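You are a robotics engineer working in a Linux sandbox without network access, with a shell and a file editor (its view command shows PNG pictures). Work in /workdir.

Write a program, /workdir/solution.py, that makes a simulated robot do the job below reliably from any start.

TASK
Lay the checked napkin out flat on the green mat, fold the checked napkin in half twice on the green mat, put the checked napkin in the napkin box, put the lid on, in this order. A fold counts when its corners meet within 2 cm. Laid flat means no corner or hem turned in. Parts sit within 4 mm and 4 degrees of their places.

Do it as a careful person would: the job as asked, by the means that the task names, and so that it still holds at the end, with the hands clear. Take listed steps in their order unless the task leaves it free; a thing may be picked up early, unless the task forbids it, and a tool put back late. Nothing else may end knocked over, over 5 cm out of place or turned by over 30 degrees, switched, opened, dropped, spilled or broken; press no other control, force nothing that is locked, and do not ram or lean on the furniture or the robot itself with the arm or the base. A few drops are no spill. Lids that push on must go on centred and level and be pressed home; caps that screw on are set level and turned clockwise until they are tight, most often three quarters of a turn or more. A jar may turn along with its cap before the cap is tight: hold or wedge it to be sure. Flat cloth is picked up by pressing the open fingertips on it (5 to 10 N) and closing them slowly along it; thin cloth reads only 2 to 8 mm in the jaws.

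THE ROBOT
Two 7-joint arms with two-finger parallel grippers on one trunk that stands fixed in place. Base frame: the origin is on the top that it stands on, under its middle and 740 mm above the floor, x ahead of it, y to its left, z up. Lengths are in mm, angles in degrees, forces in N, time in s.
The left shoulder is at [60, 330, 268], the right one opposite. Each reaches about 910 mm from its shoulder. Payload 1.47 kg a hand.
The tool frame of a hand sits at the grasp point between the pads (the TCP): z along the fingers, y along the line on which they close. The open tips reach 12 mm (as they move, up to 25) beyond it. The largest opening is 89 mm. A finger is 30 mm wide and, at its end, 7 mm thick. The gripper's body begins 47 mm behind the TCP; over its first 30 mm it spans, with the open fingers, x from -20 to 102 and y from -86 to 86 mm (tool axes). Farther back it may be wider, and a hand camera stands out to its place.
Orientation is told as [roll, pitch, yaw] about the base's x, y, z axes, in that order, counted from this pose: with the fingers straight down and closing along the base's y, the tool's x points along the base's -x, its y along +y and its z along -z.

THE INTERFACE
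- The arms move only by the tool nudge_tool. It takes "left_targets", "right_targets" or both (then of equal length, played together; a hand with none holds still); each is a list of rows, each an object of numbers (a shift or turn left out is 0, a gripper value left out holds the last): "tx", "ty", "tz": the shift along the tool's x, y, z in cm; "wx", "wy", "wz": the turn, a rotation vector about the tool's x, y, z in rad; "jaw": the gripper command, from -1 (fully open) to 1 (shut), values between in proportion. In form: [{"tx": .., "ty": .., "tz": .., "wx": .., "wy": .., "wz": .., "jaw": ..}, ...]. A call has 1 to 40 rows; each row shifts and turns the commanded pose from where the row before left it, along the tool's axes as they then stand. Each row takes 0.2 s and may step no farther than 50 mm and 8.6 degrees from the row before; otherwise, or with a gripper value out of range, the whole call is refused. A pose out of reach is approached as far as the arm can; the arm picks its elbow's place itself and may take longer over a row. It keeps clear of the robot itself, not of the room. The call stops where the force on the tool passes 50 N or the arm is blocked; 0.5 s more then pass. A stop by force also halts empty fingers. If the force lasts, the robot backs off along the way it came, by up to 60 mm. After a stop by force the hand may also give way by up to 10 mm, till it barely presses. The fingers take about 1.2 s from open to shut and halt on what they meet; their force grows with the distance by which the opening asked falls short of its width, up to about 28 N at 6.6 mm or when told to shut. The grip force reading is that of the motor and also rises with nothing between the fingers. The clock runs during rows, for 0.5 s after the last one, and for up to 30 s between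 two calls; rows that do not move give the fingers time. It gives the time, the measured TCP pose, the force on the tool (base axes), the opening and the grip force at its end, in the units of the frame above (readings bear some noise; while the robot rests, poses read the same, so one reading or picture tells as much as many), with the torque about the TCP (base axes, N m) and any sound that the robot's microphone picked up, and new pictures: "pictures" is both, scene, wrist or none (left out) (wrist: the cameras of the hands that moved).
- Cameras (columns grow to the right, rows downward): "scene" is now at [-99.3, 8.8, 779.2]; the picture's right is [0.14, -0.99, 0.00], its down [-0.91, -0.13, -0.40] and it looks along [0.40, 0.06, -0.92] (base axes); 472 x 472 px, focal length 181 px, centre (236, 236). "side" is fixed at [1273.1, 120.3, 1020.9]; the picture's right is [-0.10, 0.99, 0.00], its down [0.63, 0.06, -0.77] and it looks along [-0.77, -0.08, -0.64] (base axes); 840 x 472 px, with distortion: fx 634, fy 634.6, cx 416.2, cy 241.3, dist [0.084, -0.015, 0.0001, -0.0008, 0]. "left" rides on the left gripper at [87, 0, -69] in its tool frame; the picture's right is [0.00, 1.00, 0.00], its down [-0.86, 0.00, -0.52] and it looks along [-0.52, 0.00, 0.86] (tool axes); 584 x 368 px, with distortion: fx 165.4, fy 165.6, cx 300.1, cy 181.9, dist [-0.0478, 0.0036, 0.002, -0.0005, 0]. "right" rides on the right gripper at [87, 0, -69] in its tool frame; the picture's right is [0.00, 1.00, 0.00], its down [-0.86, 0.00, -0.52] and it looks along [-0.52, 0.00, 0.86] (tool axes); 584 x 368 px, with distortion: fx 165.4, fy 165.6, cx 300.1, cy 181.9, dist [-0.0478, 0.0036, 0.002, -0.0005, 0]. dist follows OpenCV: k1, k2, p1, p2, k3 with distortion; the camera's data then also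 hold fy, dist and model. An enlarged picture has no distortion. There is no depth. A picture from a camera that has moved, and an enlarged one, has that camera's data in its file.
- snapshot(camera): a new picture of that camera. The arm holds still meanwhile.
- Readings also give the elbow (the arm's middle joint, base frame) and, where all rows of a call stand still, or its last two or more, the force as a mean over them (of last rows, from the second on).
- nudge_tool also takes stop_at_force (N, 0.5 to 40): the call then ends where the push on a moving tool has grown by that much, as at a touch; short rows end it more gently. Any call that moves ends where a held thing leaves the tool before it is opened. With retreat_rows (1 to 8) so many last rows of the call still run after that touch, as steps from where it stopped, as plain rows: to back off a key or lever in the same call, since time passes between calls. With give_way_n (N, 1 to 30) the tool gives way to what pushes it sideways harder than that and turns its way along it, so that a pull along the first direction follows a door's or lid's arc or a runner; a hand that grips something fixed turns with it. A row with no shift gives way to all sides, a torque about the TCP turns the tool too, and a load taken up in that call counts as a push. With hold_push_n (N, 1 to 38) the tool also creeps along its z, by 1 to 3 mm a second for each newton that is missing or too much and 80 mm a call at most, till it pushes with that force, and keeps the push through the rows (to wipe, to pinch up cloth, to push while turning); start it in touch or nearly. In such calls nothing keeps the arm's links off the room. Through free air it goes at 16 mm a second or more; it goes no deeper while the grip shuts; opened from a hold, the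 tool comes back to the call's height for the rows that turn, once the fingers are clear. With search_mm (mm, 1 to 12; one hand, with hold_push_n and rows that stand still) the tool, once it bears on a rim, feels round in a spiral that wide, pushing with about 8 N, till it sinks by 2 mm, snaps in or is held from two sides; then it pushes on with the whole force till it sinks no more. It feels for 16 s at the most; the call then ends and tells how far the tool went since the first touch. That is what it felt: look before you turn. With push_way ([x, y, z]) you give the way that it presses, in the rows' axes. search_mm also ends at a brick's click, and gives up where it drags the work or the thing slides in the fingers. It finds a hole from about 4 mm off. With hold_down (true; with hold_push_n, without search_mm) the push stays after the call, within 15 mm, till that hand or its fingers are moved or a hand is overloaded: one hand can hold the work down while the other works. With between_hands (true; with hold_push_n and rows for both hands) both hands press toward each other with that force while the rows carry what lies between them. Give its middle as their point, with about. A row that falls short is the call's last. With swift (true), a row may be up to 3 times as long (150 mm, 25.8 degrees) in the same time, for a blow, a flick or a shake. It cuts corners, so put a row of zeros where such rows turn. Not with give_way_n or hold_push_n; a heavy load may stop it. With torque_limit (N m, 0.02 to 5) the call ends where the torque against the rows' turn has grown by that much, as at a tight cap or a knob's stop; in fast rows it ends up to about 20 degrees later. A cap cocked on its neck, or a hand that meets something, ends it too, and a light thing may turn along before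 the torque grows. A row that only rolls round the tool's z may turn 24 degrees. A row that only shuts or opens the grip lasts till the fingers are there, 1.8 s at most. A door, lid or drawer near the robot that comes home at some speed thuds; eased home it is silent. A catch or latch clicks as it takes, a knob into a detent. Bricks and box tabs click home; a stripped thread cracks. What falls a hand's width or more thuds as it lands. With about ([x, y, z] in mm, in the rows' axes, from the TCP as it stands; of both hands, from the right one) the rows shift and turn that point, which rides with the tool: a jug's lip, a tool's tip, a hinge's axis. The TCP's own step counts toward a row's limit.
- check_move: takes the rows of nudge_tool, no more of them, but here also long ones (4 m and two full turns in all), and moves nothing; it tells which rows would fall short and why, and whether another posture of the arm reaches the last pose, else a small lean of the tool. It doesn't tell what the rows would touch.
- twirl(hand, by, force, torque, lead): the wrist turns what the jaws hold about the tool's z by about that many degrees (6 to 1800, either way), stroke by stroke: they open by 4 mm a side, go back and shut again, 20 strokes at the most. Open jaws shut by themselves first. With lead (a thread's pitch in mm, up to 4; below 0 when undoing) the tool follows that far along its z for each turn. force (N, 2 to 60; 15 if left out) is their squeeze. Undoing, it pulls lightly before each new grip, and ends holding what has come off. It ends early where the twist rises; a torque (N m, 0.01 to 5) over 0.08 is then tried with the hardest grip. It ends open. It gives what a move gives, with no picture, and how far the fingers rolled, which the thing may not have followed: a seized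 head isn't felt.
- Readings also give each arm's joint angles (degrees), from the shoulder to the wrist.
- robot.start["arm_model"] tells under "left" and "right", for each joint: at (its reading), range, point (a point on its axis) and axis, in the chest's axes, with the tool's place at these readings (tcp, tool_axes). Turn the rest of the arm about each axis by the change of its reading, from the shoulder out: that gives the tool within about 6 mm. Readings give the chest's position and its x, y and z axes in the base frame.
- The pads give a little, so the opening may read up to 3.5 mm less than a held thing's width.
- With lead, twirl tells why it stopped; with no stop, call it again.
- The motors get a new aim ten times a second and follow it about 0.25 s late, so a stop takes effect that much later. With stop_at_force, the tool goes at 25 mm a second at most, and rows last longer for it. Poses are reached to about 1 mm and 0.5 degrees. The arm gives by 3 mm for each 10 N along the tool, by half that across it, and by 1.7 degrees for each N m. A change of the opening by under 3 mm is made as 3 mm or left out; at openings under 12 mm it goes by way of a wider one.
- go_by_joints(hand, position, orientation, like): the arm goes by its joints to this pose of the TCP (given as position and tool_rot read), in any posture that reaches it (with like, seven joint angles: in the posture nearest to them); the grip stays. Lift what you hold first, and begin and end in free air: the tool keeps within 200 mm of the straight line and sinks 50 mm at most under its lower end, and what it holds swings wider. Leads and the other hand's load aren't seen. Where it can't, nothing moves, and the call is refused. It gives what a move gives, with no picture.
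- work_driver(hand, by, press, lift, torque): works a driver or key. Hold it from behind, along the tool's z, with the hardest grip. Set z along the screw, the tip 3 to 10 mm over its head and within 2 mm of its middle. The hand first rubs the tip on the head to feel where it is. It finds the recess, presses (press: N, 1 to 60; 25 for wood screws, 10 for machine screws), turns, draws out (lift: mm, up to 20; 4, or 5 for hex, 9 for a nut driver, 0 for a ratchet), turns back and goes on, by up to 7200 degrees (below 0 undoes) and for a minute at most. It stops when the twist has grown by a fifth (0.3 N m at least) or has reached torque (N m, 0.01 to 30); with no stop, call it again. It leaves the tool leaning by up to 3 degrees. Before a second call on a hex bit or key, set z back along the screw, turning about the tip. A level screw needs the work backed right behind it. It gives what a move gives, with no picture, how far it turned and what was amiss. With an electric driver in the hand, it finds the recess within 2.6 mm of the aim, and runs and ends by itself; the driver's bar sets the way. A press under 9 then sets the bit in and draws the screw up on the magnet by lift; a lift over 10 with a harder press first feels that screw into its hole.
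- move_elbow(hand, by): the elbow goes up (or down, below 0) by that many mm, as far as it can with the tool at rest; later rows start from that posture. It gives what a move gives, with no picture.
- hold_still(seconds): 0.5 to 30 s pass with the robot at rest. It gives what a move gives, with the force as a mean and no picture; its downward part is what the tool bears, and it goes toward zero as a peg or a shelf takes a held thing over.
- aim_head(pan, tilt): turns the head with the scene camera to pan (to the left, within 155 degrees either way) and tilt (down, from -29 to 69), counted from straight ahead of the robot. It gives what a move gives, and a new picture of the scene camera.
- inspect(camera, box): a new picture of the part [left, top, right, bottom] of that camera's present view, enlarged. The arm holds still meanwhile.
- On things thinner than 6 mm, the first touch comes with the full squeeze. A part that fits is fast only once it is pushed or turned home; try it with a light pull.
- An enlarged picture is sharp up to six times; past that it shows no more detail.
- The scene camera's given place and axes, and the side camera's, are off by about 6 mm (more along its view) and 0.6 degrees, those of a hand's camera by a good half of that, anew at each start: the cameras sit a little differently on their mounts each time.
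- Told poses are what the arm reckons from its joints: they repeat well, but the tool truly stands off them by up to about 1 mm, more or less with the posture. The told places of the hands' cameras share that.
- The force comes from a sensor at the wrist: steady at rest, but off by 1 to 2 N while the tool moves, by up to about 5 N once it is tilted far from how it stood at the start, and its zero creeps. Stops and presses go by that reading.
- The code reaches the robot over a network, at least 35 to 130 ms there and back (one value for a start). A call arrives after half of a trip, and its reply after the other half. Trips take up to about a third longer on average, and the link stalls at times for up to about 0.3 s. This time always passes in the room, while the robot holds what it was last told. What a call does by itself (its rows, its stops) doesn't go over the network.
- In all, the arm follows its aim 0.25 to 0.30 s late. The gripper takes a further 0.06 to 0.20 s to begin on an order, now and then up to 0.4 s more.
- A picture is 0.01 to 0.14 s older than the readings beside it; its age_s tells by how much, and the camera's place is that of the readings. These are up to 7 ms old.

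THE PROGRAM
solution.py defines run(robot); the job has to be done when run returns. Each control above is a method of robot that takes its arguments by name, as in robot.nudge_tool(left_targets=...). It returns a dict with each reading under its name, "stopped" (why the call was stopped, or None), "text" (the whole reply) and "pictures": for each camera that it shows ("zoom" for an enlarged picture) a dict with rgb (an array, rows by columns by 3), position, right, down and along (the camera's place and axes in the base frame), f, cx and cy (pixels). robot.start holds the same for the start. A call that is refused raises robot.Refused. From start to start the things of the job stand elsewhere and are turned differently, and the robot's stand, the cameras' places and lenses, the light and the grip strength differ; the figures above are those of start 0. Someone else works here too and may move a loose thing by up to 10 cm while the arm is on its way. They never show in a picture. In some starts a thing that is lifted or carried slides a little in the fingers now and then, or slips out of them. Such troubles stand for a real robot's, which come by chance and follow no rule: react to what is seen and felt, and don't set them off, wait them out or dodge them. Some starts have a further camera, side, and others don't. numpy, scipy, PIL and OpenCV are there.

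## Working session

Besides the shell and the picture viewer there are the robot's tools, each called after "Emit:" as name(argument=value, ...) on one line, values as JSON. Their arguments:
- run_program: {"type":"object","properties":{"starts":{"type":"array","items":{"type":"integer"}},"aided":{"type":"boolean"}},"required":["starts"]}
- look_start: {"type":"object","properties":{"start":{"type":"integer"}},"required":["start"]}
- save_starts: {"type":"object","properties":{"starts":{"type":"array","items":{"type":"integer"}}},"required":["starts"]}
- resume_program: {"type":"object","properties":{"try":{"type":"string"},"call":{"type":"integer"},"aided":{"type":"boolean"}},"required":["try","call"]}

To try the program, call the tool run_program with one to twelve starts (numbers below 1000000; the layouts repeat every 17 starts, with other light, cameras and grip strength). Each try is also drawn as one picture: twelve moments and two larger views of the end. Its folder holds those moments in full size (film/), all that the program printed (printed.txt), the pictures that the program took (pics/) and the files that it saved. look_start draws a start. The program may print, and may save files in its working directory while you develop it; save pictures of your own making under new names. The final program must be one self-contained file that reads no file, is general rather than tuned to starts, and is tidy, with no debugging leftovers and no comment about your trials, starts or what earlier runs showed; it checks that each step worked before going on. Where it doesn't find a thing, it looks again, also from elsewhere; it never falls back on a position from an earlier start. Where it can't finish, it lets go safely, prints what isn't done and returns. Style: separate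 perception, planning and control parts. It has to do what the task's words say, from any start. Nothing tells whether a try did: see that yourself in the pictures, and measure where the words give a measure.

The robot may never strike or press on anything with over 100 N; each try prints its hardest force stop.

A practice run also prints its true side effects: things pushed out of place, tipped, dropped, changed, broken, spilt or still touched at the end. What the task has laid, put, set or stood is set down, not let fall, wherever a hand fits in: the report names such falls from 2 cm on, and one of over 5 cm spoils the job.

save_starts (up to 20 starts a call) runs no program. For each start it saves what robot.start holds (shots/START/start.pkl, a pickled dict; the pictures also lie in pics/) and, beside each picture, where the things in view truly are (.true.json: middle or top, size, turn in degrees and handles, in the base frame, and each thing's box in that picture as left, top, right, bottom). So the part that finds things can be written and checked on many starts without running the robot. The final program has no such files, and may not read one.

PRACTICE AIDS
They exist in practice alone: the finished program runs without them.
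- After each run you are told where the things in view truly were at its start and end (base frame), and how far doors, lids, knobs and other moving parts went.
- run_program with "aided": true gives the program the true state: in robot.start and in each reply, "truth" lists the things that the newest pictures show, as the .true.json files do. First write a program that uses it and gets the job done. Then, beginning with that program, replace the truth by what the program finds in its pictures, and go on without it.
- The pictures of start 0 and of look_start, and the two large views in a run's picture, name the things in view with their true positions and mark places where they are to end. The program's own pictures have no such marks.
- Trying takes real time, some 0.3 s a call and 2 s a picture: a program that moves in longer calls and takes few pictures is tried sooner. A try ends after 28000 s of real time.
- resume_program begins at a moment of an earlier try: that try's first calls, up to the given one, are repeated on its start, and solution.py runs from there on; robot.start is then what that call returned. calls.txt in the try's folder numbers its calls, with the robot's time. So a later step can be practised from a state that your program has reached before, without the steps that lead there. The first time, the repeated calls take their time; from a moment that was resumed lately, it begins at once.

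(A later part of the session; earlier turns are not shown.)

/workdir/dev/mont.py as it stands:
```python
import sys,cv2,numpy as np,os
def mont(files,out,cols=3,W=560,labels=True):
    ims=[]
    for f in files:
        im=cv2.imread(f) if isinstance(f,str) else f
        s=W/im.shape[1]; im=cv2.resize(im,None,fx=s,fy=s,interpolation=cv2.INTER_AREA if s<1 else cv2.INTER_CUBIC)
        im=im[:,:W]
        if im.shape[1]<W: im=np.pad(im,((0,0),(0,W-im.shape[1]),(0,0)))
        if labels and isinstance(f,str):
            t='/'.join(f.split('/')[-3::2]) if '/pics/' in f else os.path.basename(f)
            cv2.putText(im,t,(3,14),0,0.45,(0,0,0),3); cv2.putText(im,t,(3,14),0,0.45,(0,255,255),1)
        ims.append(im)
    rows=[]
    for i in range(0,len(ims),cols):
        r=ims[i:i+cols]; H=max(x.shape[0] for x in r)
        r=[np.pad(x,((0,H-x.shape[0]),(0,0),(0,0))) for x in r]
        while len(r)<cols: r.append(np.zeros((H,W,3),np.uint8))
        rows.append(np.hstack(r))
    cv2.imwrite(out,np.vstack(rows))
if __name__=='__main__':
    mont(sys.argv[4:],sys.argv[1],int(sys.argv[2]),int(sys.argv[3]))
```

View /workdir/v/m.png

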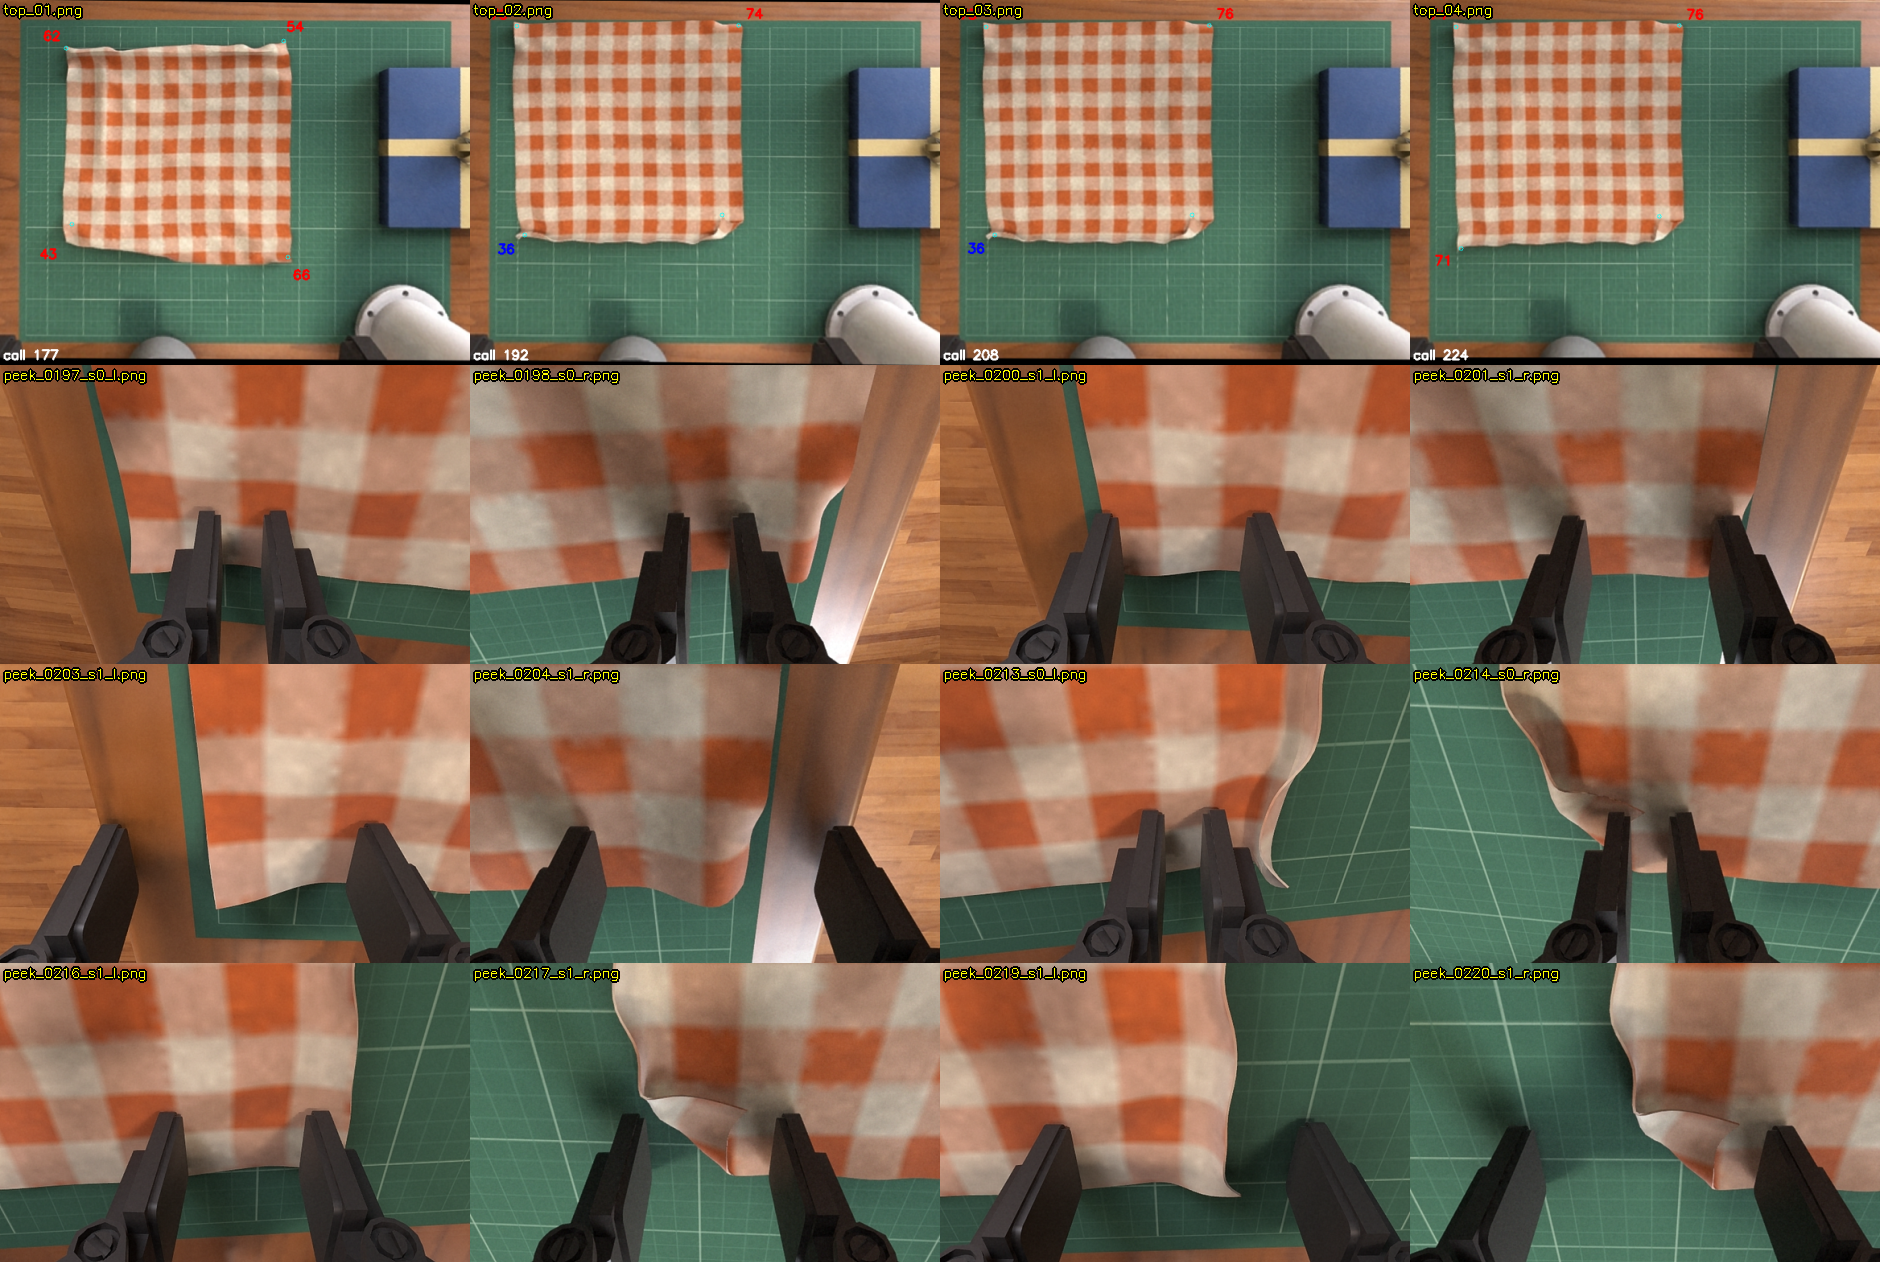

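```bash
cd /workdir && sed -n 318,362p src/c_plan.py; echo ------; cat dev/hook.py; echo ------; cat dev/x25.py; echo -----; cat dev/x23.py
```

```text
        for sign in (1, -1) if corner.quality > 0.4 else ():
            end = hem_end(cloth, corner, sign)
            other = min(cloth.corners, key=lambda c: length(c.place - end))
            end, quality = (other.place, other.quality) if length(other.place - end) < 20 else (end, 0)
            reach = length(end - corner.place)
            whole = quality > 0.4 and reach > NAPKIN - 22
            if reach > 0.62 * NAPKIN:
                hold = edge_hold(corner.place, end, cloth.centre, SHALLOW if whole else DEEP)
                hold = hold if whole else loose_hold(cloth, hold.places, hold.inward)
                again = whole and held_edge is not None and hold.inward @ held_edge > 0.8
                found.append((2 * reach / NAPKIN + corner.quality + quality + whole + 0.6 * again, hold))
    return [hold for _, hold in sorted(found, key=lambda item: -item[0])]


def tip_holds(cloth, a, b):
    """Holds just inside two tips of the outline, with the cloth's bulk on either side."""
    along = unit(b - a)
    inward = normal_toward(along, cloth.centre - a)
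    places = [a + 40 * along, b - 40 * along]
    return [loose_hold(cloth, places, side * inward, min(length(b - a) + 10, 380)) for side in (1, -1)]


def far_ends(cloth):
    points = cloth.outline[::2]
    apart = np.linalg.norm(points[:, None] - points, axis=-1)
    return points[list(np.unravel_index(apart.argmax(), apart.shape))]


def unfolding_holds(cloth, last_move, held_edge):
    """The two-handed holds worth trying on a napkin that is not yet flat, the best first."""
    ends = far_ends(cloth)
    holds = hem_holds(cloth, held_edge) if cloth.area > 0.33 * NAPKIN ** 2 else []
    if last_move == 'hang' and length(ends[0] - ends[1]) > 1.1 * NAPKIN:
        return tip_holds(cloth, *ends) + holds
    if last_move == 'spread':
        apexes = [c for c in cloth.corners if c.quality > 0.4 and np.linalg.norm(ends - c.place, axis=1).min() > 90]
        for apex in sorted(apexes, key=lambda c: -c.quality):
            for end in sorted(ends, key=lambda e: -max(unit(e - apex.place) @ w for w in (apex.back, apex.ahead))):
                hold = edge_hold(apex.place, end, cloth.centre, DEEP)
                holds.append(loose_hold(cloth, [apex.place + 42 * apex.inward, hold.places[1]], hold.inward))
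    elif length(ends[0] - ends[1]) > 1.1 * NAPKIN:
        holds += tip_holds(cloth, *ends)
    return holds


------


# ---- development hook (not in the final program) ----
import time as _time, pickle as _pickle, glob as _glob, traceback as _tb, os as _os
np.set_printoptions(precision=1, suppress=True, linewidth=220)
class _Dev:
    def __init__(s): s.f=open('log.txt','a',buffering=1); s.n=0; s.k=0; s.t0=_time.time(); s.truth={}; s.clock=0; s.base=0
    def note(s,*a): print('  NOTE',*[round(float(x),1) if isinstance(x,(float,np.floating)) else x for x in a],file=s.f)
    def show(s,cloth,marks=None,text=''):
        t=cloth.top; im=np.ascontiguousarray(np.clip(t.rgb,0,255).astype(np.uint8)[::-1,::-1,::-1]); H,W=im.shape[:2]
        px=lambda p:(int(round(W-1-(p[1]-t.low[1])/t.step)),int(round(H-1-(p[0]-t.low[0])/t.step)))
        if marks is None: s.k+=1
        for c in cloth.corners:
            if c.quality>0.15: cv2.putText(im,'%d'%(c.quality*100),px(c.place-c.inward*24+[-6,14]),0,0.6,(0,0,255) if c.quality>0.4 else (255,0,0),2)
        for p in (marks if marks is not None else []): cv2.drawMarker(im,px(p),(0,0,0),cv2.MARKER_CROSS,16,2)
        for p in s.truth.get('checked napkin',{}).get('own_corners',[]): cv2.circle(im,px(p),3,(255,255,0),1)
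        cv2.putText(im,f'call {s.n+s.base} '+text,(4,H-8),0,0.6,(255,255,255),2)
        cv2.imwrite(f'top_{s.k:02d}.png',im)
        if text: s.note('plan',text)
    def stage(s,job,name):
        st={k:v for k,v in job.__dict__.items() if k not in('arms','eyes')}
        st['blocks']={k:dict(v.__dict__) for k,v in job.blocks.items()}; st['homes']={k:dict(v.__dict__) for k,v in job.homes.items()}; st['mat']=dict(job.mat.__dict__)
        _pickle.dump((s.clock,st,job.eyes.mounts,job.arms.aim),open(f'state_{s.n+s.base:04d}.pkl','wb')); s.note('STAGE',name,'call',s.n+s.base)
    def restore(s,job,folder):
        clock=job.arms.readings['clock']; best=None
        for f in sorted(_glob.glob(f'/workdir/runs/{folder}/state_*.pkl')):
            d=_pickle.load(open(f,'rb'))
            if d[0]<=clock+0.3: best=d; s.base=int(f[-8:-4])
        c,st,mounts,aim=best; job.__dict__.update(st); job.eyes.mounts=mounts
        job.blocks={k:Block(**v) for k,v in st['blocks'].items()}; job.homes={k:Block(**v) for k,v in st.get('homes',{}).items()}; job.mat=Mat(**st['mat'])
        s.note('restored',c,clock)
    def peek(s,arms,tag,on=True,box=(210,130,390,270)):
        if PEEK and on:
            for h in HANDS:
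                d=arms.call('inspect',camera=h,box=list(box)); cv2.imwrite(f'peek_{s.n+s.base:04d}_{tag}_{h[0]}.png',d['pictures']['zoom']['rgb'][:,:,::-1])
    def wrap(s,robot):
        dev=s
        class Proxy:
            start=robot.start; Refused=robot.Refused
            def __getattr__(p,name):
                def f(**k):
                    d=getattr(robot,name)(**k); dev.n+=1; dev.clock=d.get('clock',dev.clock)
                    opts={a:b for a,b in k.items() if 'targets' not in a}; rows=len(k.get('left_targets') or k.get('right_targets') or [])
                    hs=[h for h in HANDS if h+'_targets' in k and name!='check_move']
                    print(f"[{dev.n+dev.base} {_time.time()-dev.t0:.0f}s c{dev.clock}] {name[:5]} {rows or ''} {opts or ''}",*[f"{h[0]}:{np.array(d[h+'_position'])} {np.array(d[h+'_tool_rot'])} F{d[h+'_force']} M{d[h+'_moment']} o{d[h+'_opening']} g{d[h+'_gripper_force']:.0f} j{[round(x) for x in d[h+'_joint angles'][2::2]]}" for h in hs],file=dev.f)
                    for l in d['text'].split('\n'):
                        if not l.startswith(('left_','right_','clock','chest','head ')) and 'times; it has' not in l and 'joints allow' not in l and l!='taken' and 'stops so far' not in l: print('    !',l,file=dev.f)
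                    for t in d.get('truth') or []:
                        if 'centre' in t and d.get('pictures') and 'shirt' not in t['name']:
                            old=dev.truth.get(t['name']); dev.truth[t['name']]=t
                            if 'own_corners' in t:
                                if old is None or old['own_corners']!=t['own_corners']:
                                    C=np.array(t['own_corners']); D=np.linalg.norm(C[:,None]-C,axis=-1)
                                    print('  TRUE napkin',C.astype(int).tolist(),'open',t['lies_open'],'top',t['top_z'],'d',np.round(D[[0,1,2,3,0,1],[1,2,3,0,2,3]]).astype(int).tolist(),file=dev.f)
                            elif old is None or (old['centre'],old['yaw'])!=(t['centre'],t['yaw']): print('  TRUE',t['name'],t['centre'],t['yaw'],'tilt',t.get('tilt'),t.get('foot_top_z'),file=dev.f)
                    return d
                return f
        return Proxy()
DEV=_Dev(); PEEK=True
_run=run
def run(robot):
    try: (experiment if 'experiment' in globals() else _run)(DEV.wrap(robot))
    except Exception: DEV.note('EXCEPTION',_tb.format_exc()); print(_tb.format_exc()[-600:])
------

def finger_reach(opening):
    return np.sqrt(53.4 ** 2 - (opening / 2 - 9) ** 2) - 27.9

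def pinning_pose(place, outward, yaw, opening, rise):
    lean = np.clip(rise / (opening + 7), -0.22, 0.22)
    height = (opening / 2 + 7) * abs(lean) + finger_reach(opening) - TIP
    return tip_pose(place + outward * opening / 2, height, yaw, -outward * np.degrees(lean))

def sweep(job, hold, widest):
    arms = job.arms
    grasp = next(grasps_for(hold), None)
    if grasp is None: DEV.note('no grasp'); return
    st = lambda o, z: {h: shifted(pinning_pose(p, -grasp.inward, grasp.yaws[h], o, 2.5), z=z[h] if isinstance(z, dict) else z) for h, p in grasp.places.items()}
    arms.travel({h: raised(p) for h, p in st(14, 0).items()}, 14)
    arms.move([st(14, 18), st(14, 3)])
    arms.press(HANDS, 4)
    z = {h: arms.aim[h][2] - st(14, 0)[h][2] for h in HANDS}
    DEV.note('z', z)
    DEV.peek(arms, 's0')
    for part in (np.arange(18, widest / 2 + 8, 4), np.arange(widest / 2 + 8, widest + 1, 4)):
        arms.move([st(o, z) for o in part], [float(o) for o in part])
        DEV.peek(arms, 's1')
    arms.move([arms.stance(HANDS, z=30)])

def experiment(robot):
    job = Job(robot); arms = job.arms
    DEV.restore(job, '022_start0')
    cloth = job.survey(); c = outer_square(cloth)
    hold = min(edge_holds(c, SHALLOW), key=lambda hold: hold.inward[0])
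    g = plan_spread(hold, job.mat).grasp
    for rows in ([dict(tz=20., tx=10.), dict(wz=1., ty=-15.)], [dict(tz=5., tx=90.), dict(tx=-90.)]):
        r = robot.check_move(right_targets=rows); DEV.note({k: v for k, v in r.items() if not k.startswith(('left', 'right', 'chest'))})
    arms.pinch(g.stance(g.middle, 0))
    arms.move(g.lift(np.array([480., 0.]), 320, 0))
    gap = arms.stretch(hold.span + 14)
    arms.move([g.stance(np.array([x, 0.]), z, 0, gap) for x, z in ((520, 320), (515, 285), (450, 225), (350, 145), (240, 30), (205, 5), (200, 3))], step=24)
    arms.smooth_out(HANDS, np.array([-20., 0.]))
    for sign in (1, -1):
        c = outer_square(job.survey())
        DEV.note(side_lengths(c))
        sweep(job, min(edge_holds(c, 46), key=lambda hold: sign * hold.inward[0]), 72)
    DEV.note(side_lengths(outer_square(job.survey())))
-----

def probe(arms, hand, xy, opening, yaw, tag):
    arms.move([{hand: tip_pose(xy, 25, yaw)}], opening)
    arms.move([{hand: tip_pose(xy, 5.5, yaw)}]*2)
    for k in range(14):
        arms.move([arms.stance([hand], z=-1.2)] * 3)
        DEV.note('probe', tag, opening, arms.readings[hand+'_position'][2], arms.push(hand))
        if arms.push(hand) > 10: break
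    arms.move([arms.stance([hand], z=20)])

def scoop2(arms, grasp, pin_places, opening, h, force, verbose=True):
    u = grasp.inward
    def pose(hand, o, z):
        lean = min(np.degrees(np.arcsin(h / (o + 7))), 13)
        return tip_pose(pin_places[hand] - u * o / 2, z + (o / 2 + 7) * np.sin(np.radians(lean)) - 0.0016 * o * o * 0.75, grasp.yaws[hand], -u * lean)
    hands = list(pin_places)
    arms.travel({hand: raised(pose(hand, opening, 0)) for hand in hands}, opening)
    arms.move([{hand: pose(hand, opening, z) for hand in hands} for z in (18, 3)])
    arms.press(hands, force); arms.wait(hands, 3, hold_push_n=force)
    base = {hand: arms.aim[hand] - pose(hand, opening, 0) for hand in hands}
    for hand in hands: base[hand][3:] = 0
    DEV.note('base', base)
    DEV.peek(arms, 'pressed')
    steps = list(np.arange(opening - 5, 11, -5)) + [0.]
    for k, o in enumerate(steps):
        st = {hand: pose(hand, max(o, 4), 0) + base[hand] for hand in hands}
        arms.move([st] * (3 if o else 5), o)
        if k in (2, 4): DEV.peek(arms, f'o{o:.0f}')
    arms.move([arms.stance(hands, z=14)], may_stop=True)
    arms.move([{hand: tip_pose(pin_places[hand] + u * 25, 70, grasp.yaws[hand]) for hand in hands}], may_stop=True)
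    DEV.note('RESULT', opening, h, force, [arms.opening(hand) for hand in hands])
    DEV.peek(arms, 'lifted', box=(170, 90, 430, 300))
    arms.move([{hand: tip_pose(pin_places[hand] + u * s, z, grasp.yaws[hand]) for hand in hands} for s, z in ((-10, 25), (-15, 4))], step=15, may_stop=True)
    arms.let_fall_outward(hands, u)

def exp_scoop(job):
    arms = job.arms
    c = job.corners; mid = c.mean(0)
    arms.travel({'left': tip_pose(mid + [0, 115], 90, -220)}, 0)
    probe(arms, 'left', mid + [0, 115], 0, -220, 'mat')
    probe(arms, 'left', mid + [0, 115], 20, -220, 'mat')
    probe(arms, 'left', mid + [0, 115], 40, -220, 'mat')
    probe(arms, 'left', mid + [0, 45], 0, -220, 'two')
    for end, opening, h, force in ((0, 38, 3.5, 8), (1, 38, 5, 8), (0, 38, 2.5, 14)):
        c = outer_square(job.survey())
        inset = (side_lengths(c).min() - NARROW_GAP) / 2
        holds = sorted([hold for hold in edge_holds(c, BITE, inset) if length(np.subtract(*hold.places)) < 200], key=lambda hold: hold.inward[0])
        grasp = next(grasps_for(holds[end]), None)
        if grasp is None: DEV.note('no grasp'); continue
        scoop2(arms, grasp, grasp.places, opening, h, force)
    job.survey()

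def look_hanging(job, tag):
    for cam, box in (('scene', (130, 90, 350, 310)), ('side', (250, 60, 600, 400))):
        try:
            d = job.arms.call('inspect', camera=cam, box=list(box))
            cv2.imwrite(f'peek_{DEV.n+DEV.base:04d}_{tag}_{cam}.png', d['pictures']['zoom']['rgb'][:, :, ::-1])
        except Setback as e: DEV.note(e)

def swift(arms, offsets):
    base = arms.stance(HANDS)
    rows = [({h: shifted(p, o[:2], o[2]) for h, p in base.items()}, None) for o in offsets]
    DEV.note('swift', arms.send(list(HANDS), rows, dict(swift=True)))

def iron(job, corners, k):
    arms = job.arms
    corner, out = corners[k], unit(corners[k] - corners[k - 2])
    best = None
    for hand, other in itertools.permutations(HANDS):
        for yaw, back, turn in itertools.product(yaws_closing_along(hand, corner, out), (250, 300), range(-120, 121, 30)):
            pin = corner - back * out
            pin = tip_pose(pin, 0, easy_yaw(other, pin) + turn)
            st = [{hand: tip_pose(corner + r * out, 0, yaw), other: pin} for r in (-90, 12)]
            s = min(slack(st), 40) - 0.02 * abs(turn)
            if best is None or s > best[0]: best = s, hand, other, st
    s, hand, other, st = best
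    DEV.note('iron', k, s, hand)
    if s < 0: return
    arms.travel({h: raised(p) for h, p in st[0].items()}, 0)
    arms.move([{h: shifted(p, z=z) for h, p in st[0].items()} for z in (14, 3)])
    arms.press([other], 8); arms.press([hand], 3)
    arms.move([arms.stance([hand], z=0.3 * (arms.push(hand) - 1))] * 2)
    for r in range(3):
        d = arms.call('inspect', camera=hand, box=[190, 110, 410, 290]); cv2.imwrite(f'peek_{DEV.n+DEV.base:04d}_iron{k}_{hand[0]}.png', d['pictures']['zoom']['rgb'][:, :, ::-1])
        arms.move([arms.stance([hand], 34 * out)], step=8)
    arms.move([arms.stance(HANDS, z=40)])

def exp_ear(job):
    arms = job.arms
    job.eyes.turn_head(0, 50)
    for flip in (False, True):
        cloth = job.survey(); c = outer_square(cloth)
        hold = min(edge_holds(c, SHALLOW), key=lambda hold: hold.inward[0])
        lay = plan_spread(hold, job.mat)
        DEV.note('lay', lay.turn, lay.course, lay.origin)
        arms.pinch(lay.grasp.stance(lay.grasp.middle, 0))
        g = lay.grasp
        arms.move(g.lift(np.array([380., 0.]), 350, 0))
        gap = arms.stretch(hold.span + 14)
        arms.move([g.stance(np.array([380., 0.]), 350, 0, gap - 10)])
        look_hanging(job, 'hang')
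        if not flip:
            swift(arms, [(50, 0, 0), (50, 0, 0), (-50, 0, 0), (-50, 0, 0), (50, 0, 0), (50, 0, 0), (-50, 0, 0), (-50, 0, 0), (0, 0, 0)])
            arms.wait(HANDS, 8); look_hanging(job, 'shaken')
            swift(arms, [(0, 0, 50), (0, 0, 50), (0, 0, -30), (0, 0, 50), (0, 0, -30), (0, 0, 50), (0, 0, 0)])
            arms.wait(HANDS, 8); look_hanging(job, 'jerked')
            arms.move([g.stance(np.array([x, 0.]), z, 0, gap) for x, z in ((190, 320), (195, 285), (260, 262), (330, 165), (420, 30), (445, 5), (450, 3))], step=24)
            arms.smooth_out(HANDS, np.array([20., 0.]))
        else:
            arms.move([g.stance(np.array([x, 0.]), z, 0, gap) for x, z in ((520, 320), (515, 285), (450, 262), (350, 165), (240, 30), (205, 5), (200, 3))], step=24)
            arms.smooth_out(HANDS, np.array([-20., 0.]))
    cloth = job.survey(); c = outer_square(cloth)
    for k in range(4):
        iron(job, c, k)
        job.survey()

def experiment(robot):
    job = Job(robot)
    if robot.start['clock'] < 230:
        DEV.restore(job, '022_start3'); exp_scoop(job)
    else:
        DEV.restore(job, '022_start0'); exp_ear(job)
```

```bash
cd /workdir && cat dev/build.py dev/ed.py dev/lib.py dev/sum.sh dev/lg.sh; ls runs | tr '\n' ' '; nproc; free -g
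```

```text
import sys,glob,re
src=''.join(open(f).read() for f in sorted(glob.glob('/workdir/src/?_*.py')))
if len(sys.argv)>1 and sys.argv[1]=='final':
    src=''.join(l for l in src.splitlines(True) if 'DEV.' not in l)
else:
    src+=open('/workdir/dev/hook.py').read()
    if len(sys.argv)>1: src+=open(sys.argv[1]).read()
compile(src,'solution.py','exec'); open('/workdir/solution.py','w').write(src); print(len(src.splitlines()),'lines')
class Ed:
    def __init__(s,name):
        import glob; s.p=glob.glob(f'/workdir/src/{name}_*.py')[0]; s.s=open(s.p).read()
    def rep(s,a,b):
        assert s.s.count(a)==1,(s.s.count(a),a); s.s=s.s.replace(a,b); return s
    def between(s,a,b,new):
        i=s.s.index(a); j=s.s.index(b,i+1) if b else len(s.s); s.s=s.s[:i]+new+s.s[j:]; return s
    def save(s): open(s.p,'w').write(s.s)
import sys,os,glob,json,pickle
import numpy as np,cv2
sys.path.insert(0,'/workdir/dev')
from mont import mont
np.set_printoptions(precision=1,suppress=True,linewidth=200)
def load_src(parts='ab'):
    src=''.join(open(f).read() for f in sorted(glob.glob('/workdir/src/[%s]_*.py'%parts)))
    import types; m=types.ModuleType('S'); sys.modules['S']=m
    class D:
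        def __getattr__(s,k): return lambda *a,**k:None
    m.DEV=D(); exec(compile(src,'src','exec'),m.__dict__); return m
def load(png):
    p=json.load(open(png[:-4]+'.json')); p['rgb']=cv2.imread(png)[:,:,::-1].copy(); return p
def draw(cloth,marks=(),crop=None):
    t=cloth.top; im=np.ascontiguousarray(np.clip(t.rgb,0,255).astype(np.uint8)[::-1,::-1,::-1]); H,W=im.shape[:2]
    px=lambda p:(int(round(W-1-(p[1]-t.low[1])/t.step)),int(round(H-1-(p[0]-t.low[0])/t.step)))
    for p in cloth.outline[::2]: cv2.circle(im,px(p),0,(255,0,255),-1)
    for c in cloth.corners:
        col=(0,0,255) if c.quality>0.4 else (255,0,0)
        cv2.circle(im,px(c.place),4,col,1); cv2.putText(im,'%d'%(c.quality*100),px(c.place-c.inward*22+[-6,14]),0,0.6,col,2)
    for p in marks: cv2.drawMarker(im,px(p),(0,0,0),cv2.MARKER_CROSS,14,2)
    return im

def survey_of(S,run,call):
    """cloth, mat, state of the survey that ended at that call"""
    clock,st,mounts,aim=pickle.load(open(f'/workdir/runs/{run}/state_{call:04d}.pkl','rb'))
    mat=S.Mat(**st['mat']); n=pic_of(run,call)
    return S.find_cloth(S.View(load(n),mounts['right']),mat),mat,st,mounts,aim
def pic_of(run,call):
    L=[l for l in open(f'/workdir/runs/{run}/log.txt') if l.startswith('[') and l.split()[3].startswith('inspe')]
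    k=[int(l.split()[0][1:]) for l in L].index(call)
    return sorted(glob.glob(f'/workdir/runs/{run}/pics/*_zoom.png'))[k]
#!/bin/bash
# usage: sum.sh RUN starts...
r=$1; shift
for s in "$@"; do echo "=== $s"; grep -E "NOTE (plan|gap|SETBACK|TROUBLE|flat|FOLD|lower|skirt|STAGE [^u]|EXC|PACK|LID)|TRUE napkin \[|^    !" runs/${r}_start$s/log.txt | grep -v "changed by as much" | sed -e 's/  NOTE //; s/  TRUE napkin /   T /; s/; the commanded pose.*//; s/, /,/g' | cut -c1-150; done
#!/bin/bash
sed -e 's/ j\[[^]]*\]//g; s/^\[\([0-9]*\) [^]]*\] nudge/\1/; s/, /,/g; s/ M\[[^]]*\]//g; s/  NOTE //; s/  TRUE napkin \[/   T [/; s/; the commanded pose.*//' "$@"
002_start7 003_start3 003_start6 003_start7 003_start9 004_start0 004_start12 004_start14 004_start15 004_start3 004_start6 004_start7 004_start9 005_start0 005_start14 005_start15 005_start3 005_start4 005_start7 006_start3 007_start3 008_start3 009_start7 010_start3 011_start3 012_start3 013_start3 014_start3 015_start3 016_start3 017_start3 018_start3 019_start3 020_start0 020_start14 020_start15 020_start3 020_start4 020_start7 021_start0 021_start12 021_start14 021_start15 021_start3 021_start4 021_start7 021_start9 022_start0 022_start12 022_start14 022_start15 022_start3 022_start4 022_start7 022_start9 023_start3 024_start0 025_start0 026_start0 2
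               total        used        free      shared  buff/cache   available
Mem:               3           0           3           0           0           3
Swap:              0           0           0
```

```bash
cd /workdir && ls runs/022_start0/top_*.png runs/022_start15/top_*.png runs/022_start12/top_*.png runs/022_start4/top_*.png | wc -l; python3 dev/mont.py v/m.png 6 320 runs/022_start0/top_*.png runs/022_start15/top_*.png runs/022_start12/top_*.png runs/022_start4/top_*.png; python3 dev/mont.py v/m2.png 6 320 runs/022_start3/top_*.png runs/022_start7/top_*.png runs/022_start9/top_*.png runs/022_start14/top_*.png
```

```text
31
```

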